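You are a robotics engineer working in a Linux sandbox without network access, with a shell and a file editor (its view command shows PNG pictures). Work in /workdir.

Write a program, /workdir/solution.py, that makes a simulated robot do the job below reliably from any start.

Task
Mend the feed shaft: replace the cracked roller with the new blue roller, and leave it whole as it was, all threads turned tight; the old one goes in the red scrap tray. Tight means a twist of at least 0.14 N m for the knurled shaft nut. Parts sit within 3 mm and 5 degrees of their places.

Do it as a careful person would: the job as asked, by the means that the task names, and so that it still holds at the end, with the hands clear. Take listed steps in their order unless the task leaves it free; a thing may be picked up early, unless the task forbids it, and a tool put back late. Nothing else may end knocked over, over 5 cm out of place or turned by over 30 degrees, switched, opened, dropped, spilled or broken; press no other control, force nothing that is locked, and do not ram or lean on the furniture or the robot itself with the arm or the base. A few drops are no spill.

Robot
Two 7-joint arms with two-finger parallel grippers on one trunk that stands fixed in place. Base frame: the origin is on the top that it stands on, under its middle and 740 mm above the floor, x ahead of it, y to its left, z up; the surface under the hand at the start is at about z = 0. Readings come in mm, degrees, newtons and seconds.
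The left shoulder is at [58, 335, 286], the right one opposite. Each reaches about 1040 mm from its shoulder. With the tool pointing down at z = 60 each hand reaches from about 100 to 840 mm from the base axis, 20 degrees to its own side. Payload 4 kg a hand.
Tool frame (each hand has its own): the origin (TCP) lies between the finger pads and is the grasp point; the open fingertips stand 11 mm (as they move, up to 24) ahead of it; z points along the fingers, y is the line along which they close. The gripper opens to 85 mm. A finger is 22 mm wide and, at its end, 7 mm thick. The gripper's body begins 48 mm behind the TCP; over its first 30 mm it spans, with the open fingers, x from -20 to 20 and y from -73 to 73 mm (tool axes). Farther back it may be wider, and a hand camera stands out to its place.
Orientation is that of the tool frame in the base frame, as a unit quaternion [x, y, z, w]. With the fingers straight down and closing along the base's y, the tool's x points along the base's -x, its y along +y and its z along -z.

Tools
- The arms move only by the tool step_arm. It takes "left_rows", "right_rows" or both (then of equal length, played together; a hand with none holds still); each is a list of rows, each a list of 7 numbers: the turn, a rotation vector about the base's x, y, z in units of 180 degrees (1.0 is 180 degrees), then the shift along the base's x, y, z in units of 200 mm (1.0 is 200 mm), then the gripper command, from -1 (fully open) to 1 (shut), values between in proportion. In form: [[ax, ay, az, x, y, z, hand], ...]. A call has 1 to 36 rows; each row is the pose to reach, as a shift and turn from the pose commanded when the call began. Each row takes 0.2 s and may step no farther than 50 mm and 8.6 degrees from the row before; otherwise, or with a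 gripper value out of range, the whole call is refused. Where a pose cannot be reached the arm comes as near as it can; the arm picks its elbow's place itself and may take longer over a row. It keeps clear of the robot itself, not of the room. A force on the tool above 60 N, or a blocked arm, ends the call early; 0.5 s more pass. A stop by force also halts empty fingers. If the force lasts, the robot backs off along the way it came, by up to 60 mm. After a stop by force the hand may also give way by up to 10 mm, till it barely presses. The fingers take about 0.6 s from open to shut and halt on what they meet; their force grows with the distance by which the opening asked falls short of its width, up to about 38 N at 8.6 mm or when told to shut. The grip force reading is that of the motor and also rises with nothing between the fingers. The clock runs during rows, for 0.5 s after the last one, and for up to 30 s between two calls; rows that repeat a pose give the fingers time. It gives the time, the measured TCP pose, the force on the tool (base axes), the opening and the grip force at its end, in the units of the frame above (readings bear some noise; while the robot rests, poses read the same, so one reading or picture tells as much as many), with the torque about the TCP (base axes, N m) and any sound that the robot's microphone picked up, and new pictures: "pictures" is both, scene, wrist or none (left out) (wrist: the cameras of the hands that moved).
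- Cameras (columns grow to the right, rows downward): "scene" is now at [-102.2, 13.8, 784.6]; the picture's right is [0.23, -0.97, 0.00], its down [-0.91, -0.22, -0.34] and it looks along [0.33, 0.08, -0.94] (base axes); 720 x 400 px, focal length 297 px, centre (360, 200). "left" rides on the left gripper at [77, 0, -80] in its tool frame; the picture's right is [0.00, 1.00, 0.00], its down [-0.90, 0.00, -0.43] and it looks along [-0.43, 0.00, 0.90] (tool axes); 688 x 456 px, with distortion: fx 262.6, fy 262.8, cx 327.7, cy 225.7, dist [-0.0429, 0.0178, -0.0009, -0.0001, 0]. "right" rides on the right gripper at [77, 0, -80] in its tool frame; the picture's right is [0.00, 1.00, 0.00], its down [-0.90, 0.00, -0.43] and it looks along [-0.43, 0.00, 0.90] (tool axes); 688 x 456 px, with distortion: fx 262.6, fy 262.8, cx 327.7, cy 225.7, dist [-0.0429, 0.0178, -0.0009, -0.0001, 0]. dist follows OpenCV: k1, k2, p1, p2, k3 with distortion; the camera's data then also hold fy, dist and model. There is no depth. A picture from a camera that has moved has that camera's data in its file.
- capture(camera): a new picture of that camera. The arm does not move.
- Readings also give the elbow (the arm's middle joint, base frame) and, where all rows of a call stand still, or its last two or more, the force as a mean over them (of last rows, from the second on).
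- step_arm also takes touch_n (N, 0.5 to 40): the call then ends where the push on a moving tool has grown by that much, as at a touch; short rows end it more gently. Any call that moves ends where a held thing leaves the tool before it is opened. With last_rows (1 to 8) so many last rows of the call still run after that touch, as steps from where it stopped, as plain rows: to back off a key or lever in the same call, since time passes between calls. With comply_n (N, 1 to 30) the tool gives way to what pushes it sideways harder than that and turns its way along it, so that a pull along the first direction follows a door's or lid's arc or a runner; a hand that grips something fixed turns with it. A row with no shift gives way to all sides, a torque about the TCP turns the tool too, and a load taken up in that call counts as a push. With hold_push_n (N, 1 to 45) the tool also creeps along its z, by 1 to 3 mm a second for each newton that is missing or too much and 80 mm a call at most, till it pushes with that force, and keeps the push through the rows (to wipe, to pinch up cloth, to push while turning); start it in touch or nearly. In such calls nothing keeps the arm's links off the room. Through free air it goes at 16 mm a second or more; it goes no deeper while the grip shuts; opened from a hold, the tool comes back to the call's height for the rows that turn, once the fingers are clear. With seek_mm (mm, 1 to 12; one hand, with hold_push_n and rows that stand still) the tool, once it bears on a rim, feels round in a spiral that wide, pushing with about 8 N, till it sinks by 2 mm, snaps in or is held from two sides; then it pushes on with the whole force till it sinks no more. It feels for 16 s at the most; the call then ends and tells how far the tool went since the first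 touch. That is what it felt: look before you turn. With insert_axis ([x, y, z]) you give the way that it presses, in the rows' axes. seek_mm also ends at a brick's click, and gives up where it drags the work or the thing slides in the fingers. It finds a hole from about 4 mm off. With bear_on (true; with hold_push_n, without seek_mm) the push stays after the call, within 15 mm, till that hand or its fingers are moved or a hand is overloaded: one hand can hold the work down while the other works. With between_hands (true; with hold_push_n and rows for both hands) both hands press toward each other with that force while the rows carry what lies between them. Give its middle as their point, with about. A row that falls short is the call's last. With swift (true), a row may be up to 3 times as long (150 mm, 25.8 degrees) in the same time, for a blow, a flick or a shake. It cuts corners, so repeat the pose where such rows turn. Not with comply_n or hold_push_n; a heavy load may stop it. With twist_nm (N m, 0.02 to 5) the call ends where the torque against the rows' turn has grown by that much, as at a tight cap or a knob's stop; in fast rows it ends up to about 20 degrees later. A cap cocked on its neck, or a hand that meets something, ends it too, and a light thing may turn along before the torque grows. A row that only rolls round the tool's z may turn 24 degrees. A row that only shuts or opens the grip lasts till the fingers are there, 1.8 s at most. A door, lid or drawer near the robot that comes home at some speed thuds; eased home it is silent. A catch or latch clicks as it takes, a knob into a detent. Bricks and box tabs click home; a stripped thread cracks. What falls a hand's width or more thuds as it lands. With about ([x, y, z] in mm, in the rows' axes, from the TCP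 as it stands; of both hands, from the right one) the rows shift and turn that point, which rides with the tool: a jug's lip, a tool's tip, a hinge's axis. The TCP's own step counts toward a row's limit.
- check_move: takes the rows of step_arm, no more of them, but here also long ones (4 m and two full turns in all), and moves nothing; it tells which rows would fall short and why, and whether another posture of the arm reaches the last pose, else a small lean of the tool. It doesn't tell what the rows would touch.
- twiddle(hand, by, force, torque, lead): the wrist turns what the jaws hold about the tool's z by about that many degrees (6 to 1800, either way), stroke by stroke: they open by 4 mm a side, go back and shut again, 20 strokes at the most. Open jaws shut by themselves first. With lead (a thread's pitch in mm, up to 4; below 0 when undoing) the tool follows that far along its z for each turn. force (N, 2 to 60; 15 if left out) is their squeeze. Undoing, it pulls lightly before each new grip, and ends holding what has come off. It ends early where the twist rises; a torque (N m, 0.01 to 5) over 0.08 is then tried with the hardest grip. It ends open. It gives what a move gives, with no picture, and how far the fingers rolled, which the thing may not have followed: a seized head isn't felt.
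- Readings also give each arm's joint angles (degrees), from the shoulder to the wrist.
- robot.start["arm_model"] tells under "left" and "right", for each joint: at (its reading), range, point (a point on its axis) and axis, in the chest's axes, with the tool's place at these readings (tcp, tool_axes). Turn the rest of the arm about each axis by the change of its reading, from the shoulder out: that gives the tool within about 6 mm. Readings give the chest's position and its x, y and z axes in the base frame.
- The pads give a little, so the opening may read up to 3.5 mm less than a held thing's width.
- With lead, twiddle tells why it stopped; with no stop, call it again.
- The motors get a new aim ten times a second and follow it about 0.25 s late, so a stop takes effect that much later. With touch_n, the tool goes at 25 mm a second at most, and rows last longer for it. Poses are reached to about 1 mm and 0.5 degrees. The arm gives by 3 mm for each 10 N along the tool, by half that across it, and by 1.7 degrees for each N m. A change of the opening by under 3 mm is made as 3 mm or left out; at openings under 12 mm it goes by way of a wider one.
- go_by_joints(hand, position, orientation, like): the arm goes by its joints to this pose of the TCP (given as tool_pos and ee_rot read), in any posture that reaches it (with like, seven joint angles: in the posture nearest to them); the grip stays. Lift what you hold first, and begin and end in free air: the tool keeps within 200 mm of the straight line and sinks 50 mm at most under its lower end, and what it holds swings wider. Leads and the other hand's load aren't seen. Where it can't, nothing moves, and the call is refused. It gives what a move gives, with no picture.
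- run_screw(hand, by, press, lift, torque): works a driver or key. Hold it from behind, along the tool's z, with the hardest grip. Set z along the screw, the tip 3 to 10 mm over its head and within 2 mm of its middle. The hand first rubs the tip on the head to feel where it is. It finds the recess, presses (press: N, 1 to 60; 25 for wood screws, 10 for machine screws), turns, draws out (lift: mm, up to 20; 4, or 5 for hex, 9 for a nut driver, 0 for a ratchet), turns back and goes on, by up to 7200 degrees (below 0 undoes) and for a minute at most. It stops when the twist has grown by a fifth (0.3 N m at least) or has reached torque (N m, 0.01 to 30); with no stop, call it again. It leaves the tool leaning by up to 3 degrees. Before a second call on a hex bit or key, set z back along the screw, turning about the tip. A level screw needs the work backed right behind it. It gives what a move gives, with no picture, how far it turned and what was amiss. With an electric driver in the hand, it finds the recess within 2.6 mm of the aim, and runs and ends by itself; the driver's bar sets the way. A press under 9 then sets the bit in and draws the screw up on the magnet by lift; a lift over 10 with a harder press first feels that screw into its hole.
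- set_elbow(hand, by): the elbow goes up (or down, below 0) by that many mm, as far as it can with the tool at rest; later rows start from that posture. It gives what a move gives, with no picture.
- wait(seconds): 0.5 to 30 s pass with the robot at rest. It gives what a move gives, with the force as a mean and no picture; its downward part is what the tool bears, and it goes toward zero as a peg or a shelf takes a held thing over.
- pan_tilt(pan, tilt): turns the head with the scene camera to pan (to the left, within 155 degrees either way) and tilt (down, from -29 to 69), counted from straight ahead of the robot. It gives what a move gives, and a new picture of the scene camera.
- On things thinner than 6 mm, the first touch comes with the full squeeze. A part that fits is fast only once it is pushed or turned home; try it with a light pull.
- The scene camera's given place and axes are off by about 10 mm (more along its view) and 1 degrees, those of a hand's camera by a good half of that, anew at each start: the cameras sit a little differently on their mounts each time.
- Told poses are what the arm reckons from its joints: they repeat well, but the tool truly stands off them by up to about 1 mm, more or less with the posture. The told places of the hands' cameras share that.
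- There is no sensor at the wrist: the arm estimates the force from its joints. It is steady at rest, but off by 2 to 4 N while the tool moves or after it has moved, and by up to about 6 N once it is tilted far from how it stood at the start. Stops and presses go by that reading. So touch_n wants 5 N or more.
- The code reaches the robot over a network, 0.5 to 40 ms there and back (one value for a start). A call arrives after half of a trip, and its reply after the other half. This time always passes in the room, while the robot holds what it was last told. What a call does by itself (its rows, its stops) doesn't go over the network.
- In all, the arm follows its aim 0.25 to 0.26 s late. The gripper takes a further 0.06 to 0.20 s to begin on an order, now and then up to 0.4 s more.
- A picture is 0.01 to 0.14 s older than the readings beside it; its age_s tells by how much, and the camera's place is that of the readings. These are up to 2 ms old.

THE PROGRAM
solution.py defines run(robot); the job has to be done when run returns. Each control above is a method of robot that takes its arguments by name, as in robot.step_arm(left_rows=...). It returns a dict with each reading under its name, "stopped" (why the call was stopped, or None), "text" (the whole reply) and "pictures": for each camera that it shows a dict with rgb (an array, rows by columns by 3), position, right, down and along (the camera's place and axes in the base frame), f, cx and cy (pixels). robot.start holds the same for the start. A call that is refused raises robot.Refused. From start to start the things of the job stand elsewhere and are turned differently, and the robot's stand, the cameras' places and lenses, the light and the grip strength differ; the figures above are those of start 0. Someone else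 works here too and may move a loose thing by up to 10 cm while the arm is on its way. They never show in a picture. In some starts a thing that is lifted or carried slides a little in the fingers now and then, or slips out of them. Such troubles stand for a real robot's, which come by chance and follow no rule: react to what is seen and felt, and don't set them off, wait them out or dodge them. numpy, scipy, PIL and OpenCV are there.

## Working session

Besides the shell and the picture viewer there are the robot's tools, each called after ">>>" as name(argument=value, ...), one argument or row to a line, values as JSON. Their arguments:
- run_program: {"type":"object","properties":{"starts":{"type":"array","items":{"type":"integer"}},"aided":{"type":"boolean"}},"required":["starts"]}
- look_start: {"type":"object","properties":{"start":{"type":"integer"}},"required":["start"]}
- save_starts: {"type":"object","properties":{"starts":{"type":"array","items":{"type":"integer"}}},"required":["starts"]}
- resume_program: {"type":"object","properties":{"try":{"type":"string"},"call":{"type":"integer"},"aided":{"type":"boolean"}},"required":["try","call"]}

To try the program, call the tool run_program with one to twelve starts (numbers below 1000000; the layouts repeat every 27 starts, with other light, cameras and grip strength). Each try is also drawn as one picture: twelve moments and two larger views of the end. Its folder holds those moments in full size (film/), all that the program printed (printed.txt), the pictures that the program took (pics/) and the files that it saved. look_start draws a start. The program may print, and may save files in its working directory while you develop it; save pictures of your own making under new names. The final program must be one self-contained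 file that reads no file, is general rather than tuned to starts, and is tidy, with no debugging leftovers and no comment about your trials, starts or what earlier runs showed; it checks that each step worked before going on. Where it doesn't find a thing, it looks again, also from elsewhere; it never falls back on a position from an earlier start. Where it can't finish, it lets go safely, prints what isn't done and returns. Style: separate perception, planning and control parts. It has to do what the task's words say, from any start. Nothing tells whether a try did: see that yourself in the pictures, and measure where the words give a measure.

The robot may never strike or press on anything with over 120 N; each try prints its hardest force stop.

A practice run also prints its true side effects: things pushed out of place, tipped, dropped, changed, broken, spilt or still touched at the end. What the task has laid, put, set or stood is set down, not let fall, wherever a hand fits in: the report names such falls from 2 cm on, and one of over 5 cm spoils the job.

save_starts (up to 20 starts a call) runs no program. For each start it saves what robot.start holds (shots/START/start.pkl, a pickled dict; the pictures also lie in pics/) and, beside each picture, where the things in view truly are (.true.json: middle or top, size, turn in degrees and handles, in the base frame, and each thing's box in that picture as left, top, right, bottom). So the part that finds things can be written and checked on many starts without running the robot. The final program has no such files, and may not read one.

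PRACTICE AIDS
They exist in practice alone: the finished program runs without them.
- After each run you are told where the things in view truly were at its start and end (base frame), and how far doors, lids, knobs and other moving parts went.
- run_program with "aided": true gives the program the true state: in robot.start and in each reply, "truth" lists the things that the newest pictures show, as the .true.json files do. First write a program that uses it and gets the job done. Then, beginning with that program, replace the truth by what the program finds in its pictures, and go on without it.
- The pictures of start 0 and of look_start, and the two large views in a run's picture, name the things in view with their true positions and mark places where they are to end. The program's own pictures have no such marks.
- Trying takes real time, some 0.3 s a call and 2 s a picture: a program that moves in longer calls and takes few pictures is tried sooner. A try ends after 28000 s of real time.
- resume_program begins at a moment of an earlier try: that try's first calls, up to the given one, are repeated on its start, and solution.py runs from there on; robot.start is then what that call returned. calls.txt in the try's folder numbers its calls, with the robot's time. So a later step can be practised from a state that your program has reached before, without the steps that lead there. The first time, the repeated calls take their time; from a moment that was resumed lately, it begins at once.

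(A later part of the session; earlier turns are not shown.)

View /workdir/pics/grid0.png

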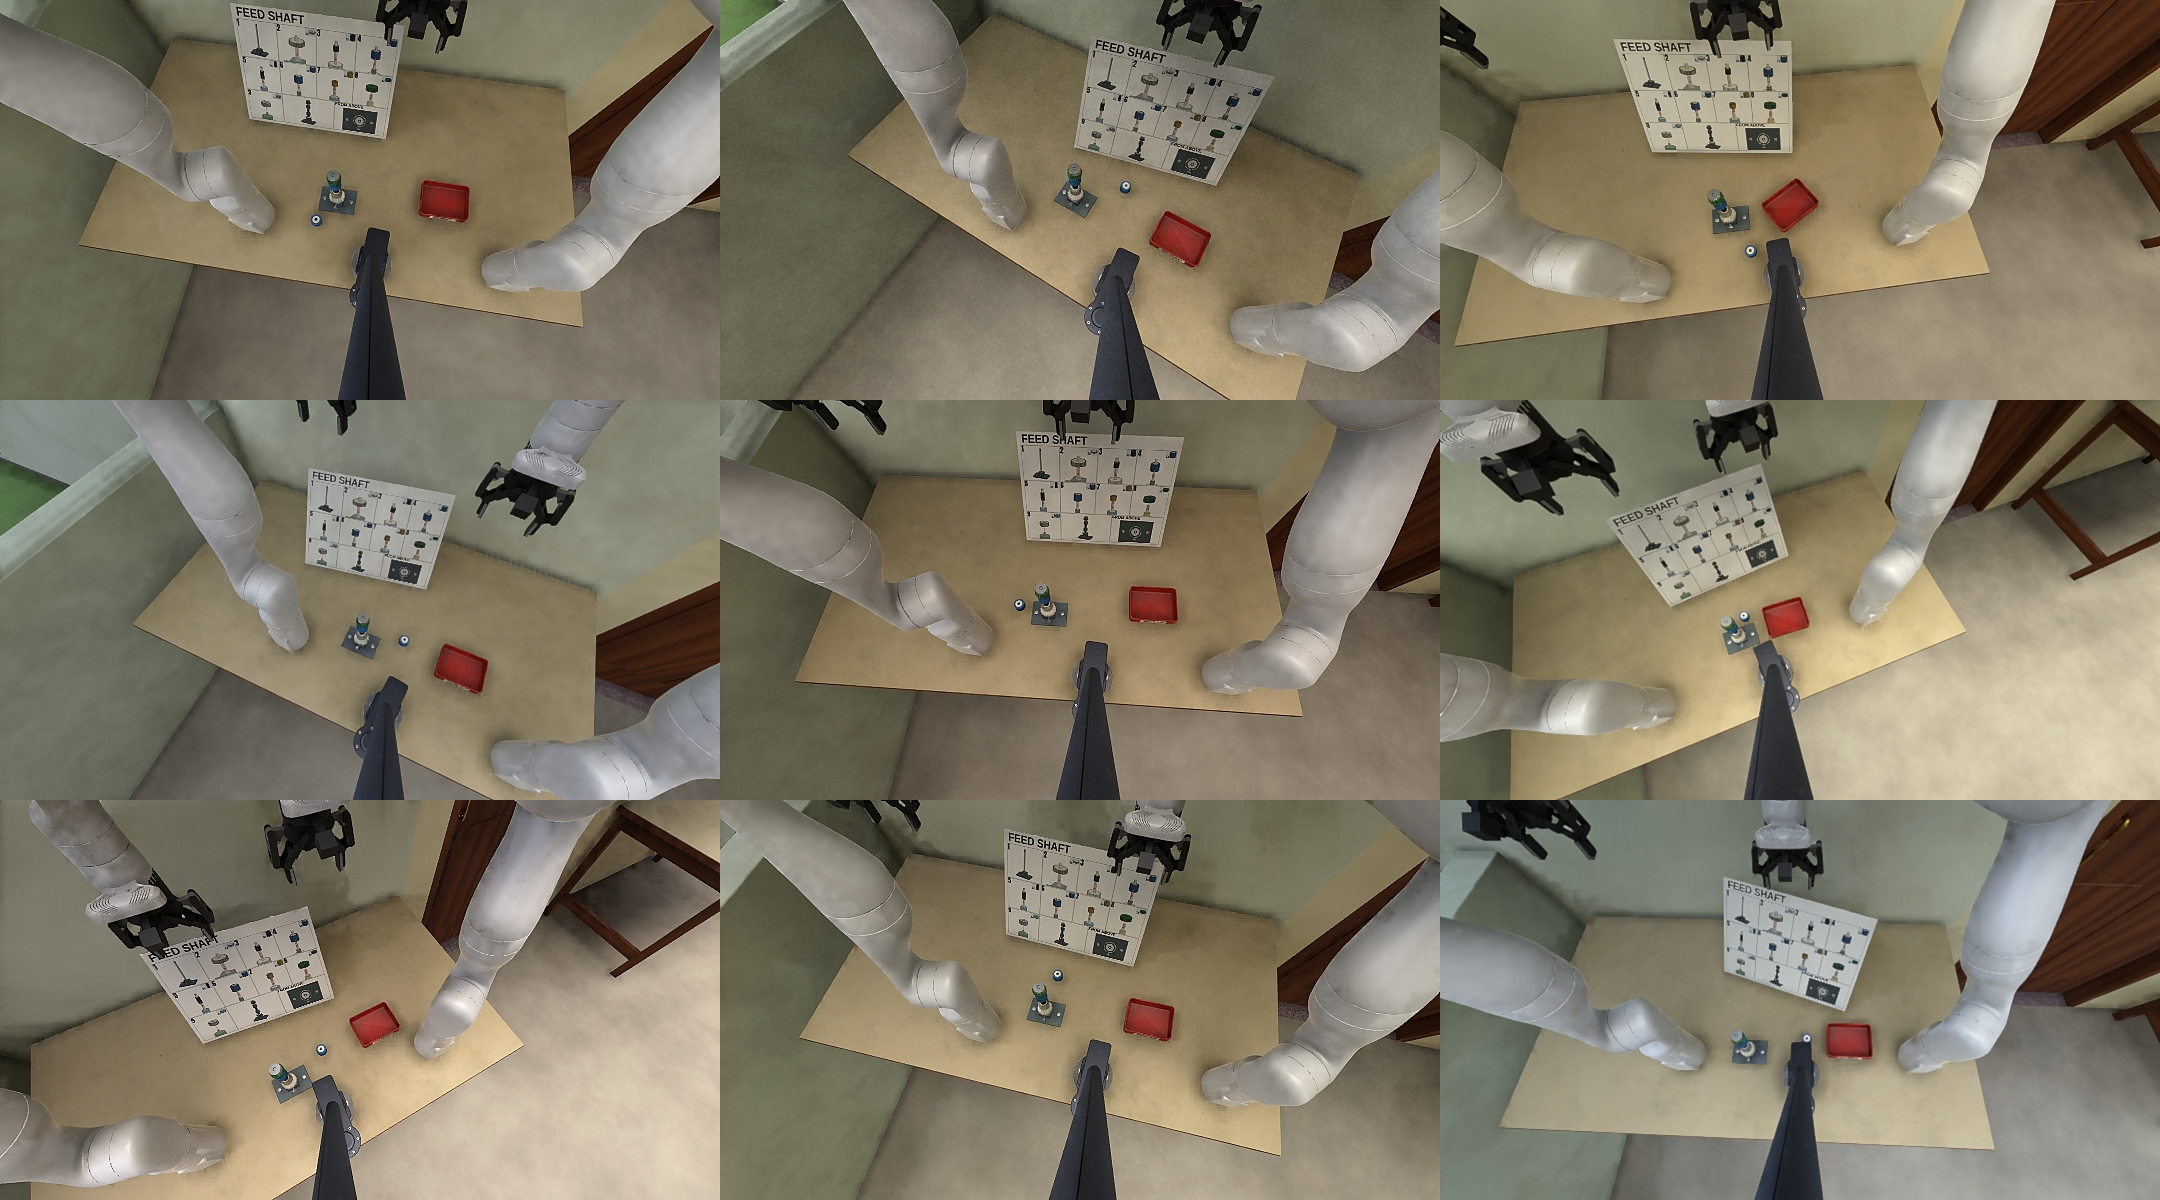

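View /workdir/pics/grid1.png

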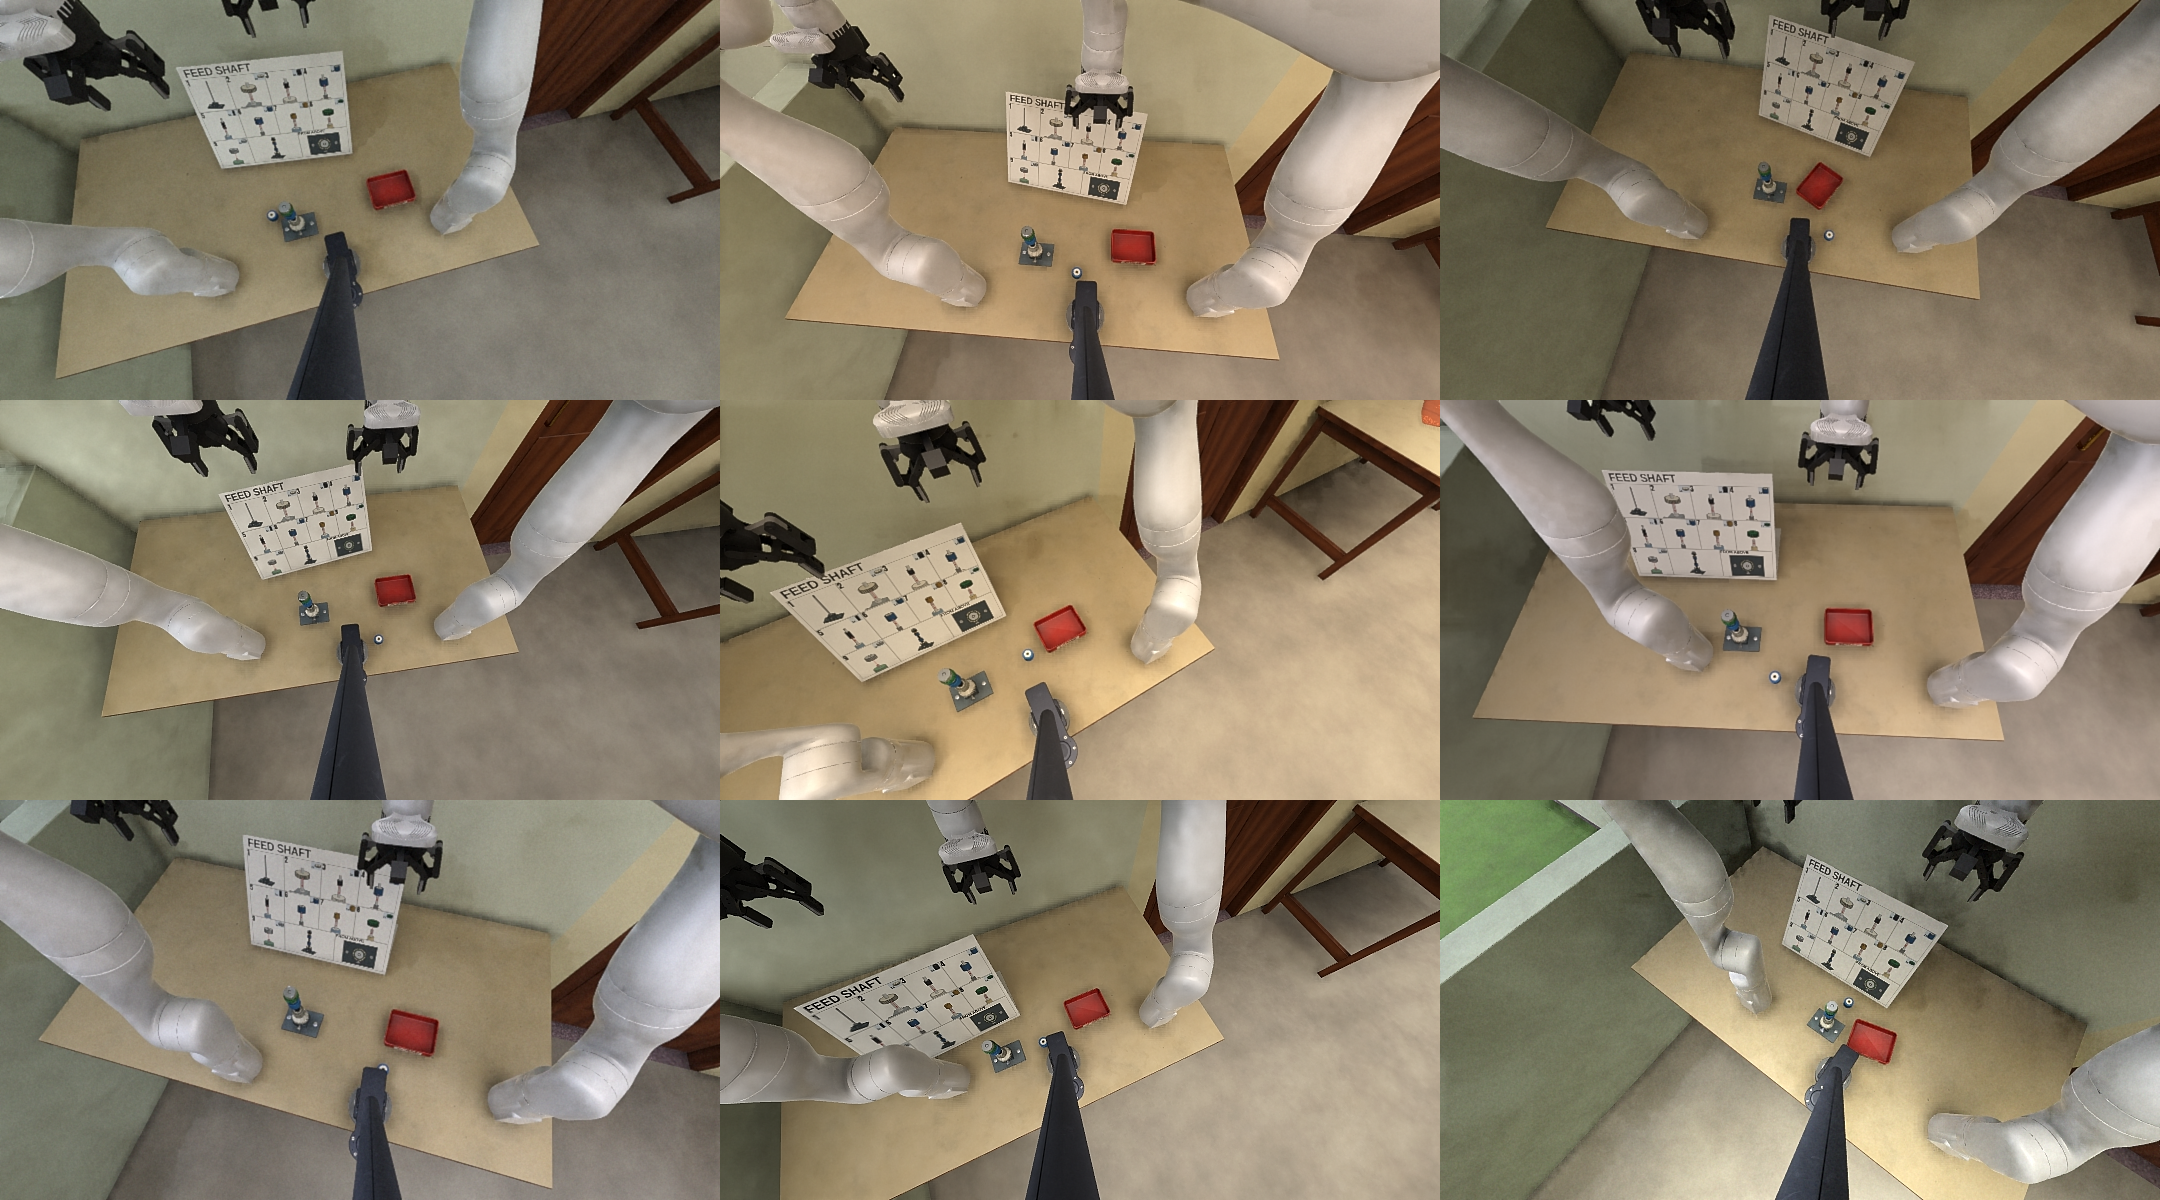

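View /workdir/pics/grid2.png

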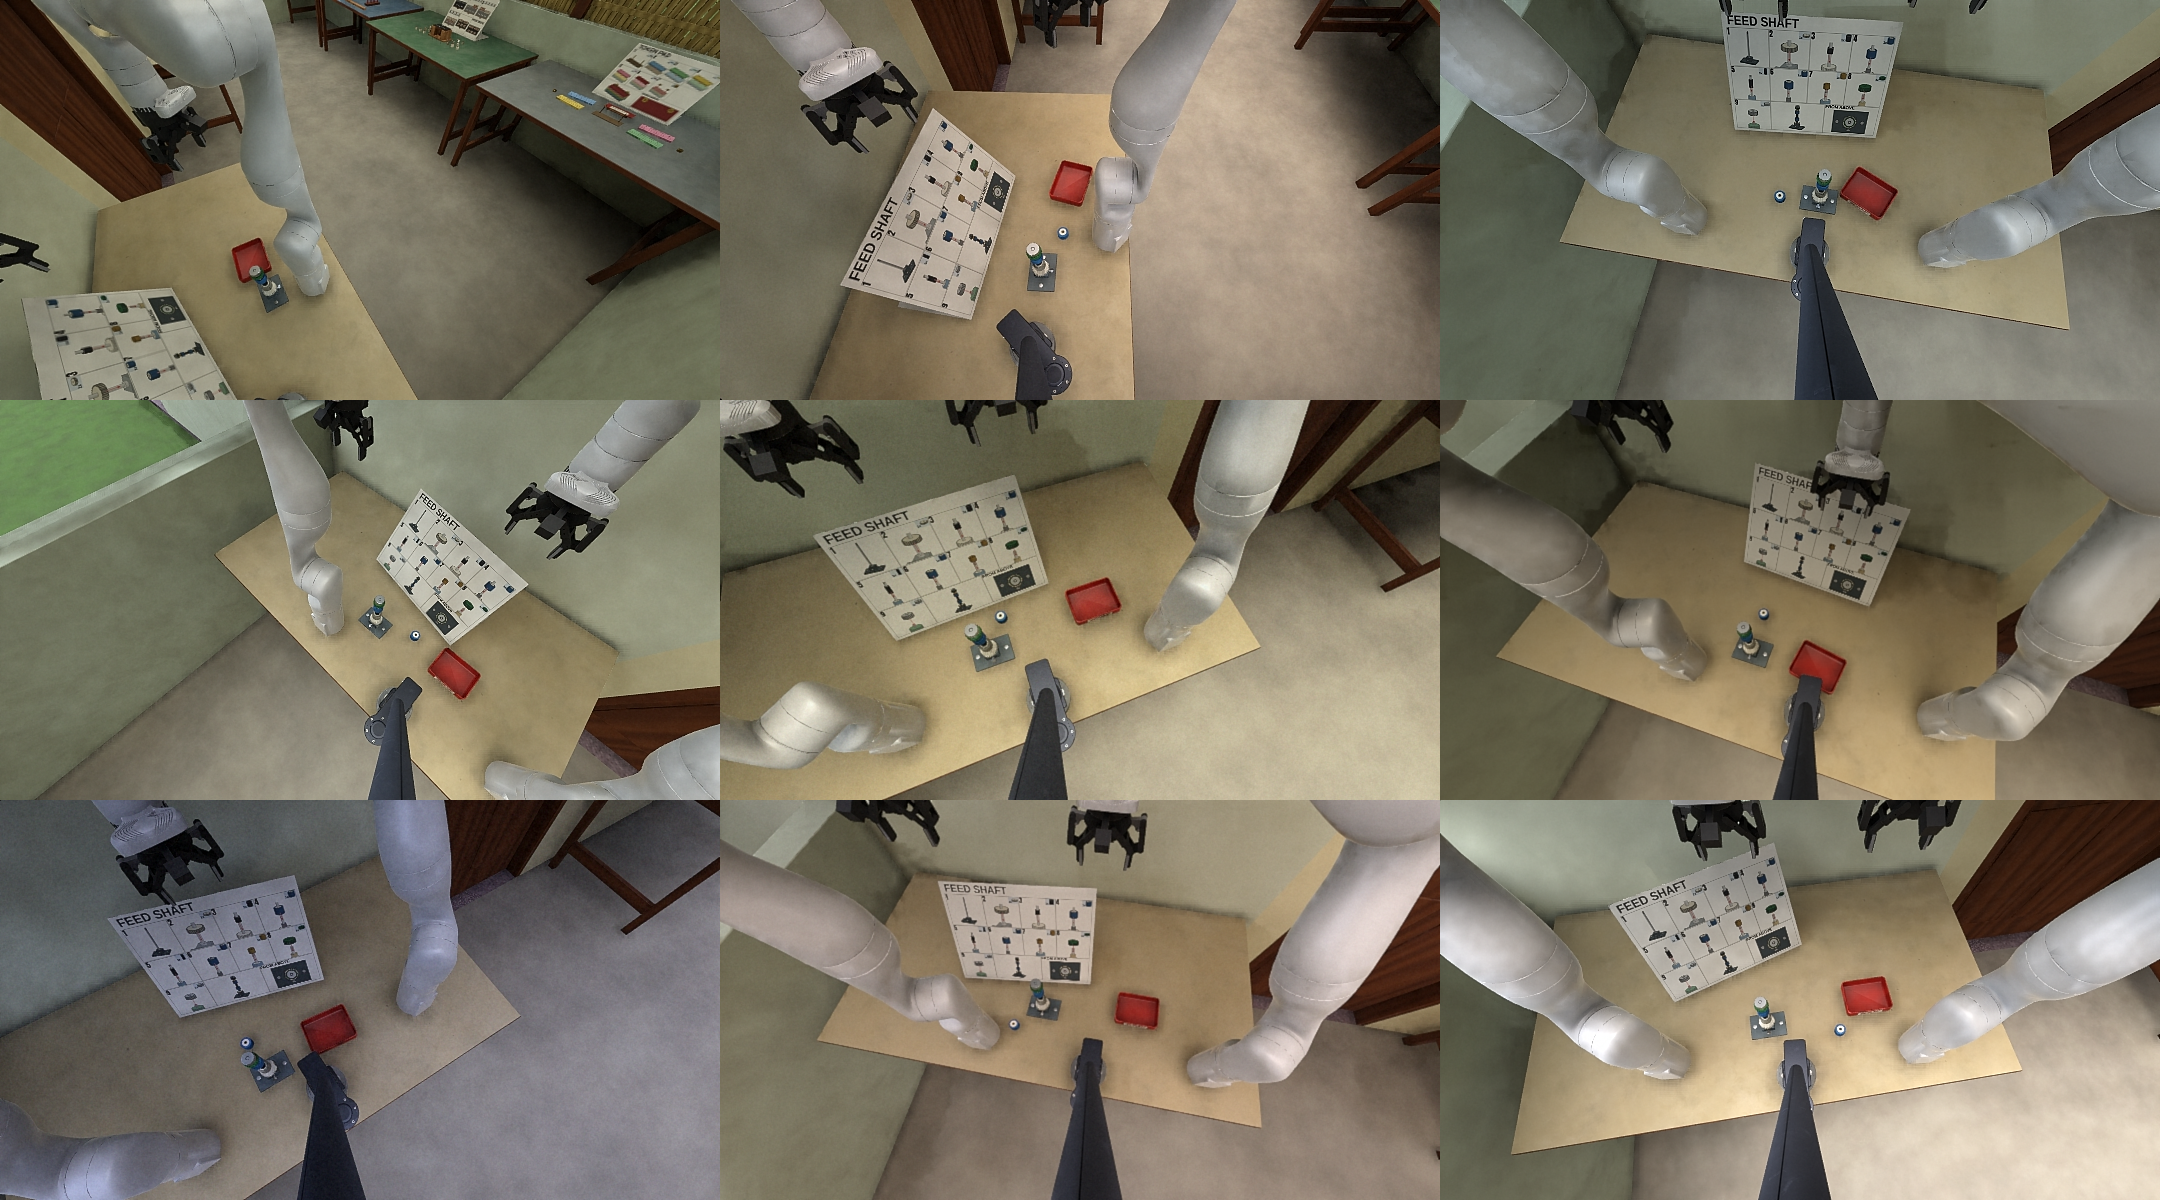

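```bash
cd /workdir; mkdir -p dev; cat > dev/base.py <<'E'
import numpy as np, cv2, pickle, time
from scipy.spatial.transform import Rotation as Rot, Slerp

def tool_R(az, tilt):
    """tool x (camera side) points to azimuth az; tilt leans the wrist toward the camera side."""
    R0 = Rot.from_matrix([[1,0,0],[0,-1,0],[0,0,-1]])
    return Rot.from_euler('z',az,degrees=True)*Rot.from_euler('y',tilt,degrees=True)*R0

class Arm:
    def __init__(s, robot, hand):
        s.robot=robot; s.hand=hand; s.last=robot.start; s.sync(); s.g=-1.0
    def sync(s):
        s.p=np.array(s.last[s.hand+'_tool_pos'],float); s.R=Rot.from_quat(s.last[s.hand+'_ee_rot'])
    def rd(s,k): return np.array(s.last[s.hand+'_'+k],float)
    def rows(s,p,R,g,step=40,astep=8):
        d=np.array(p,float)-s.p; rv=(R*s.R.inv()).as_rotvec(degrees=True)
        n=int(max(1,np.ceil(np.linalg.norm(d)/step),np.ceil(np.linalg.norm(rv)/astep)))
        return [list(rv*k/n/180)+list(d*k/n/200)+[g] for k in range(1,n+1)]
    def go(s,p=None,R=None,g=None,step=40,astep=8,hold=0,**kw):
        p=s.p if p is None else np.array(p,float); R=s.R if R is None else R; g=s.g if g is None else g
        rows=s.rows(p,R,g,step,astep); rows+= [rows[-1]]*hold
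        while len(rows)>36:
            r=rows[29]
            s.last=s.robot.step_arm(**{s.hand+'_rows':[[float(v) for v in x] for x in rows[:30]]},**{k:v for k,v in kw.items() if k!='pictures'})
            if s.last['stopped']: s.sync(); return s.last
            s.p=s.p+np.array(r[3:6])*200; s.R=Rot.from_rotvec(np.array(r[:3])*180,degrees=True)*s.R
            rows=s.rows(p,R,g,step,astep); rows+= [rows[-1]]*hold
        s.last=s.robot.step_arm(**{s.hand+'_rows':[[float(v) for v in x] for x in rows]},**kw)
        s.g=g
        if s.last['stopped']: s.sync()
        else: s.p=p; s.R=R
        return s.last
    def show(s,tag=''):
        print(tag,'t',s.last['t'],'pos',s.rd('tool_pos'),'cmd',s.p.round(1),'rot err',(Rot.from_quat(s.rd('ee_rot'))*s.R.inv()).as_rotvec(degrees=True).round(2),'F',s.rd('wrist_force'),'M',s.rd('moment'),'w',s.rd('grip_width'),'ff',s.rd('finger_force'),'q',s.rd('joint angles'),'stop',s.last['stopped'])
E
cat > dev/e1.py <<'E'
def run(robot):
    print([ (t['name'],t.get('centre')) for t in robot.start['truth']] if isinstance(robot.start['truth'],list) else robot.start['truth'])
    print([a for a in dir(robot) if not a.startswith('_')])
    S=np.array([151,127.])
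    L=Arm(robot,'left')
    L.go([S[0]+60,S[1]+60,330],tool_R(180,0),pictures='wrist'); L.show()
    print(L.last['text'])
    L.go([S[0],S[1],260],tool_R(90,0),pictures='both'); L.show()
    L.go([S[0],S[1],215],tool_R(90,0),pictures='wrist'); L.show()
    L.go([S[0],S[1],260],tool_R(90,0)); L.show()
    L.go([S[0],S[1],260],tool_R(20,30),pictures='both'); L.show()
    u=np.array([np.cos(np.radians(20)),np.sin(np.radians(20))])
    L.go([*(S+u*40),190],pictures='wrist'); L.show()
    L.go([*(S+u*40),130],pictures='wrist'); L.show()
    L.go([*(S+u*40),260]); L.show()
    r=robot.check_move(left_rows=L.rows([150,127,70],tool_R(90,30),-1))
    print(r)
    r=robot.check_move(left_rows=L.rows([150,127,70],tool_R(180,30),-1))
    print(r)
    R=Arm(robot,'right')
    R.go([300,-100,330],tool_R(-100,50),pictures='wrist'); R.show()
E
cat dev/base.py dev/e1.py > solution.py
```

```text
(no output)
```

>>> run_program(
  starts=[0],
  aided=true,
)

```text
start 0: the program ran to its end; ended at 17 s after 11 calls; force stops 0; side effects: none; picture: runs/003_start0/film.png
truly, at the start (base frame, mm): drive gear middle [151.0, 127.0, 41.0], turned -86.0 degrees; short spacer middle [151.0, 127.0, 54.0], turned -86.0 degrees; blue roller middle [81.0, 168.0, 12.0], turned -177.0 degrees; long spacer middle [151.0, 127.0, 103.0], turned -86.0 degrees; blue roller middle [151.0, 127.0, 132.0], turned -86.0 degrees; brass bush middle [151.0, 127.0, 151.0], turned -86.0 degrees; belt pulley middle [151.0, 127.0, 164.0], turned -86.0 degrees; knurled shaft nut middle [151.0, 127.0, 177.0], turned -86.0 degrees; cracked roller middle [151.0, 127.0, 74.0], turned -86.0 degrees; feed scrap top [212.0, -159.0, 4.0], turned -86.0 degrees; leaflet middle [454.0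, 252.0, 133.0], turned -86.0 degrees; red scrap tray middle [212.0, -159.0, 15.0], turned -86.0 degrees
truly, at the end (base frame, mm): drive gear middle [151.0, 127.0, 41.0], turned -86.0 degrees; short spacer middle [151.0, 127.0, 54.0], turned -86.0 degrees; blue roller middle [81.0, 168.0, 12.0], turned -177.0 degrees; long spacer middle [151.0, 127.0, 103.0], turned -86.0 degrees; blue roller middle [151.0, 127.0, 132.0], turned -86.0 degrees; brass bush middle [151.0, 127.0, 151.0], turned -86.0 degrees; belt pulley middle [151.0, 127.0, 164.0], turned -86.0 degrees; knurled shaft nut middle [151.0, 127.0, 177.0], turned -86.0 degrees; cracked roller middle [151.0, 127.0, 74.0], turned -86.0 degrees; feed scrap top [212.0, -159.0, 4.0], turned -86.0 degrees; leaflet middle [454.0, 252.0, 133.0], turned -86.0 degrees; red scrap tray middle [212.0, -159.0, 15.0], turned -86.0 degrees
'pictures': {}}
{'stopped': None, 'text': 'left hand would fall short: row 8, 9, 10, 11, 12, 13, 14, 15, 16, 17, 18, 19, 20, 21 (row 8: joint 4 at its end (1 is at the shoulder); short by 6.0 mm and 5.0 degrees; no clear posture reaches the last pose from here; it does with the tool turned by [9.0, 11.0, 5.0] degrees about the base axes)', 'left hand would fall short': 'row 8, 9, 10, 11, 12, 13, 14, 15, 16, 17, 18, 19, 20, 21 (row 8: joint 4 at its end (1 is at the shoulder); short by 6.0 mm and 5.0 degrees; no clear posture reaches the last pose from here; it does with the tool turned by [9.0, 11.0, 5.0] degrees about the base axes)', 'truth': [{'name': 'drive gear', 'centre': [151.0, 127.0, 41.0], 'size': [42.0, 42.0, 10.0], 'yaw': -86.0, 'tilt': 0, 'foot_top_z': [36.0, 46.0]}, {'name': 'short spacer', 'centre': [151.0, 127.0, 54.0], 'size': [16.0, 16.0, 16.0], 'yaw': -86.0, 'tilt':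 0, 'foot_top_z': [46.0, 62.0]}, {'name': 'blue roller', 'centre': [81.0, 168.0, 12.0], 'size': [30.0, 30.0, 24.0], 'yaw': -177.0, 'tilt': 0, 'foot_top_z': [0.0, 24.0]}, {'name': 'long spacer', 'centre': [151.0, 127.0, 103.0], 'size': [16.0, 16.0, 34.0], 'yaw': -86.0, 'tilt': 0, 'foot_top_z': [86.0, 120.0]}, {'name': 'blue roller', 'centre': [151.0, 127.0, 132.0], 'size': [30.0, 30.0, 24.0], 'yaw': -86.0, 'tilt': 0, 'foot_top_z': [120.0, 144.0]}, {'name': 'brass bush', 'centre': [151.0, 127.0, 151.0], 'size': [18.0, 18.0, 14.0], 'yaw': -86.0, 'tilt': 0, 'foot_top_z': [144.0, 158.0]}, {'name': 'belt pulley', 'centre': [151.0, 127.0, 164.0], 'size': [34.0, 34.0, 12.0], 'yaw': -86.0, 'tilt': 0, 'foot_top_z': [158.0, 170.0]}, {'name': 'knurled shaft nut', 'centre': [151.0, 127.0, 177.0], 'size': [28.0, 28.0, 12.0], 'yaw': -86.0, 'tilt': 0, 'foot_top_z': [171.0, 183.0]}, {'name': 'cracked roller', 'centre': [151.0, 127.0, 74.0], 'size': [30.0, 30.0, 24.0], 'yaw': -86.0, 'tilt': 0, 'foot_top_z': [62.0, 86.0]}, {'name': 'feed scrap', 'top': [212.0, -159.0, 4.0], 'size': [124.0, 94.0], 'yaw': -86.0}, {'name': 'leaflet', 'centre': [454.0, 252.0, 133.0], 'size': [420.0, 193.0, 265.0], 'yaw': -86.0, 'tilt': 0, 'foot_top_z': [0.0, 265.0]}, {'name': 'red scrap tray', 'centre': [212.0, -159.0, 15.0], 'size': [130.0, 100.0, 30.0], 'yaw': -86.0, 'tilt': 0, 'foot_top_z': [0.0, 30.0]}], 'pictures': {}}
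 t 17.2 pos [299.5 -99.9 330.1] cmd [ 300. -100.  330.] rot err [ 0.37 -0.41  0.07] F [ 4.4  0.5 -0.9] M [-0.01  0.24  0.49] w 85.3 ff 0.0 q [116.5 -58.9  49.  133.6  44.2  42.6 175.3] stop None
```

```bash
cd /workdir; ls -R runs/003_start0; cut -c1-400 runs/003_start0/printed.txt; cat runs/003_start0/calls.txt
```

```text
runs/003_start0:
calls.txt
film
film.png
pics
printed.txt
solution.py

runs/003_start0/film:
00_0s.png
01_0s.png
02_5s.png
03_5s.png
04_5s.png
05_10s.png
06_10s.png
07_17s.png
08_17s.png
09_17s.png
10_17s.png
11_17s.png

runs/003_start0/pics:
000_left.json
000_left.png
000_right.json
000_right.png
000_scene.json
000_scene.png
001_left.json
001_left.png
002_left.json
002_left.png
002_scene.json
002_scene.png
003_left.json
003_left.png
005_left.json
005_left.png
005_scene.json
005_scene.png
006_left.json
006_left.png
007_left.json
007_left.png
011_right.json
011_right.png
[('drive gear', [151.0, 127.0, 41.0]), ('short spacer', [151.0, 127.0, 54.0]), ('blue roller', [81.0, 168.0, 12.0]), ('long spacer', [151.0, 127.0, 103.0]), ('blue roller', [151.0, 127.0, 132.0]), ('brass bush', [151.0, 127.0, 151.0]), ('belt pulley', [151.0, 127.0, 164.0]), ('knurled shaft nut', [151.0, 127.0, 177.0]), ('cracked roller', [151.0, 127.0, 74.0]), ('feed scrap', None), ('leaflet', [4
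['Refused', 'start']
 t 2.3 pos [211.3 186.9 329.9] cmd [211. 187. 330.] rot err [ 0.11 -0.    0.11] F [ 0.6 -0.6  0.7] M [ 0.11  0.07 -0.14] w 85.3 ff 0.0 q [ -48.8  -33.6  -46.8  112.8  -23.7   91.5 -173.5] stop None
t: 2.3
left_tool_pos: [211.3, 186.9, 329.9]
left_ee_rot: [-0.001, 1.0, 0.001, 0.0]
left_wrist_force: [0.6, -0.6, 0.7]
left_moment: [0.11, 0.07, -0.14]
left_grip_width: 85.3
left_finger_force: 0.0
left_joint angles: [-48.8, -33.6, -46.8, 112.8, -23.7, 91.5, -173.5]
left_elbow: [-102.0, 156.0, 633.9]
right_tool_pos: [375.0, 16.9, 363.7]
right_ee_rot: [0.0, 1.0, 0.0, -0.001]
right_wrist_force: [0.1, 0.3, -0.1]
right_moment: [-0.05, 0.01, 0.0]
right_grip_width: 85.3
right_finger_force: 0.0
right_joint angles: [48.0, 21.5, 0.6, 69.2, -0.3, 89.3, 132.7]
right_elbow: [166.9, -219.1, 677.0]
left joints allow a turn about the tool's z of: [360.0, -10.0]
chest position: [0.2, 0.1, 285.8]
chest axes: [[1.0, 0.0, 0.0], [0.0, 1.0, 0.0], [0.0, 0.0, 1.0]]
head pan, tilt: [13.4, 70.0]
 t 5.3 pos [151.5 127.  260.3] cmd [151. 127. 260.] rot err [-0.24  0.08 -0.16] F [-0.3  0.7 -0.4] M [-0.18 -0.14  0.02] w 85.3 ff 0.1 q [ -22.8  -25.5  -58.4  122.2  -22.8   73.2 -115.9] stop None
 t 6.2 pos [151.3 127.4 215.2] cmd [151. 127. 215.] rot err [-0.24  0.08  0.16] F [0.  0.6 0.7] M [-0.16 -0.13 -0.09] w 85.3 ff 0.0 q [ -28.8  -23.8  -67.7  128.5  -25.    63.3 -115.4] stop None
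 t 7.2 pos [151.  126.7 259.9] cmd [151. 127. 260.] rot err [-0.   -0.16  0.16] F [ 0.7 -0.2 -0.7] M [ 0.05  0.16 -0.12] w 85.3 ff 0.1 q [ -23.2  -26.   -58.7  122.2  -22.9   73.3 -116. ] stop None
 t 9.8 pos [151.3 126.5 259.5] cmd [151. 127. 260.] rot err [-0.04  0.24  0.02] F [-1.1 -0.3 -0.2] M [-0.11 -0.23 -0.11] w 85.3 ff 0.1 q [ -6.4   5.4 -41.  120.6 -21.6  74.6 -45.7] stop None
 t 11.1 pos [188.9 140.7 189.9] cmd [188.6 140.7 190. ] rot err [-0.01  0.24  0.13] F [-1.  -0.1 -0.3] M [-0.21 -0.09 -0.09] w 85.3 ff 0.0 q [ -4.6  17.9 -37.7 124.2 -15.   61.  -44.1] stop None
 t 12.0 pos [188.5 140.7 130.1] cmd [188.6 140.7 130. ] rot err [-0.02  0.27  0.15] F [-1.  -0.8 -0.1] M [-0.11 -0.1  -0.08] w 85.3 ff 0.1 q [ -0.6  27.  -34.9 128.9 -12.1  47.8 -44.2] stop None
 t 13.4 pos [188.7 141.1 260.2] cmd [188.6 140.7 260. ] rot err [ 0.07 -0.19  0.15] F [-1.2 -0.2 -2. ] M [-0.16 -0.17 -0.12] w 85.3 ff 0.1 q [ -7.    8.6 -37.2 117.  -18.1  76.3 -43.5] stop None
{'stopped': None, 'text': 'left hand would fall short: row 6, 7, 8, 9 (row 6: joint 4 at its end (1 is at the shoulder); short by 19.0 mm and 7.0 degrees; no clear posture reaches the last pose from here; it does with the tool turned by [0.0, 26.0, -15.0] degrees about the base axes)', 'left hand would fall short': 'row 6, 7, 8, 9 (row 6: joint 4 at its end (1 is at the shoulder); short by 19.0 mm
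{'stopped': None, 'text': 'left hand would fall short: row 8, 9, 10, 11, 12, 13, 14, 15, 16, 17, 18, 19, 20, 21 (row 8: joint 4 at its end (1 is at the shoulder); short by 6.0 mm and 5.0 degrees; no clear posture reaches the last pose from here; it does with the tool turned by [9.0, 11.0, 5.0] degrees about the base axes)', 'left hand would fall short': 'row 8, 9, 10, 11, 12, 13, 14, 15, 16, 17, 1
 t 17.2 pos [299.5 -99.9 330.1] cmd [ 300. -100.  330.] rot err [ 0.37 -0.41  0.07] F [ 4.4  0.5 -0.9] M [-0.01  0.24  0.49] w 85.3 ff 0.0 q [116.5 -58.9  49.  133.6  44.2  42.6 175.3] stop None
1 2.3 s step_arm
2 5.3 s step_arm
3 6.2 s step_arm
4 7.2 s step_arm
5 9.8 s step_arm
6 11.1 s step_arm
7 12.0 s step_arm
8 13.4 s step_arm
9 13.4 s check_move
10 13.5 s check_move
11 17.2 s step_arm
```

View /workdir/runs/003_start0/film.png

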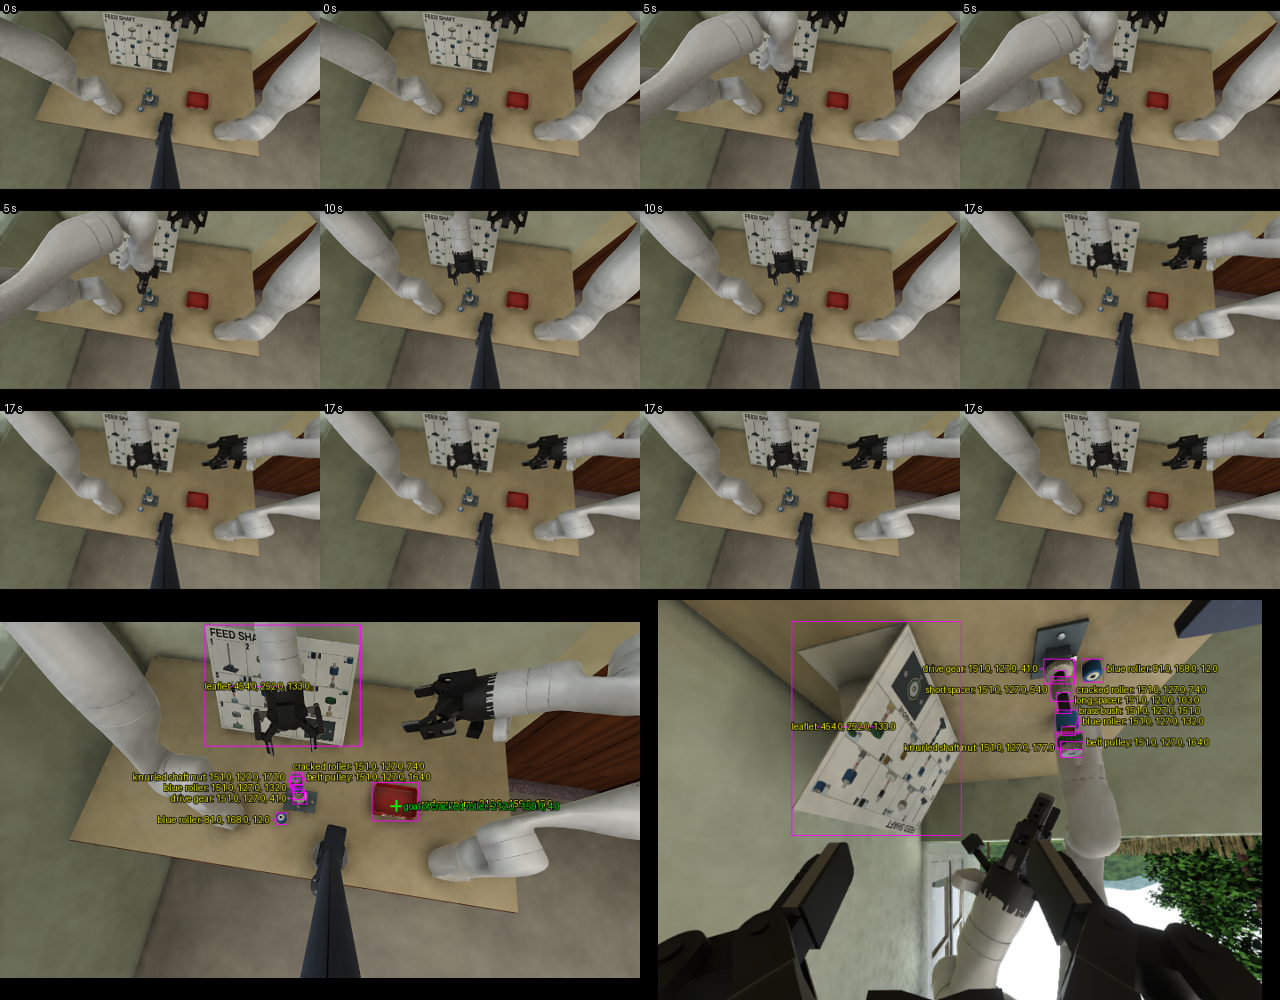

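```bash
cd /workdir; cat > dev/mont.py <<'E'
import sys,cv2,numpy as np
out=sys.argv[1]; cols=int(sys.argv[2]); sc=float(sys.argv[3]); fs=sys.argv[4:]
ims=[]
for f in fs:
    crop=None
    if ':' in f: f,c=f.split(':'); crop=list(map(int,c.split(',')))
    im=cv2.imread(f)
    if crop: im=im[crop[1]:crop[3],crop[0]:crop[2]]
    im=cv2.resize(im,None,fx=sc,fy=sc,interpolation=cv2.INTER_CUBIC if sc>1 else cv2.INTER_AREA)
    cv2.putText(im,f.split('/')[-1][:-4],(3,14),0,0.45,(0,255,255),1)
    ims.append(im)
h=max(i.shape[0] for i in ims); w=max(i.shape[1] for i in ims)
ims=[cv2.copyMakeBorder(i,0,h-i.shape[0],0,w-i.shape[1],0) for i in ims]
while len(ims)%cols: ims.append(np.zeros_like(ims[0]))
cv2.imwrite(out,np.vstack([np.hstack(ims[i:i+cols]) for i in range(0,len(ims),cols)]))
E
P=runs/003_start0/pics; python3 dev/mont.py pics/m.png 3 1 $P/001_left.png $P/002_left.png $P/003_left.png $P/005_left.png $P/006_left.png $P/007_left.png
```

```text
(no output)
```

View /workdir/pics/m.png

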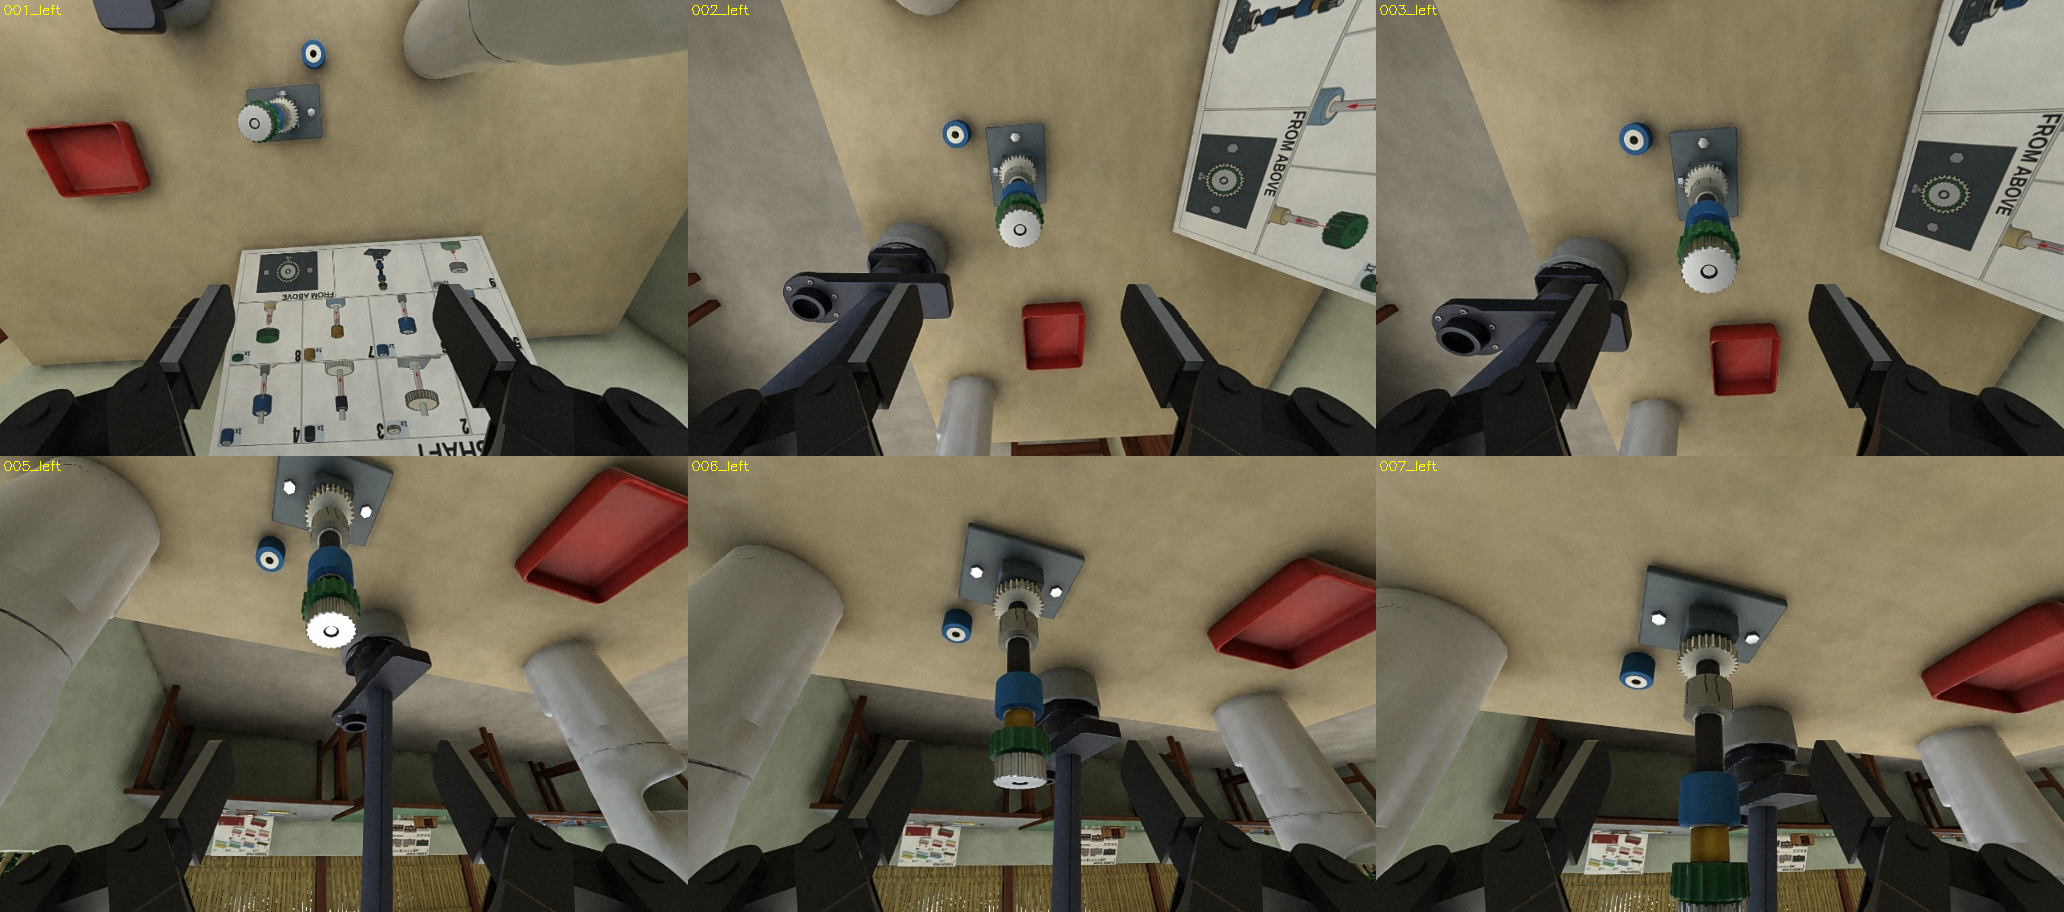

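```bash
cd /workdir; P=runs/003_start0/pics; python3 dev/mont.py pics/m.png 3 3.2 $P/003_left.png:230,100,400,310 $P/006_left.png:240,130,410,340 $P/007_left.png:230,160,400,370 $P/003_left.png:500,100,670,310 $P/001_left.png:200,220,370,430 $P/001_left.png:350,220,520,430
```

```text
(no output)
```

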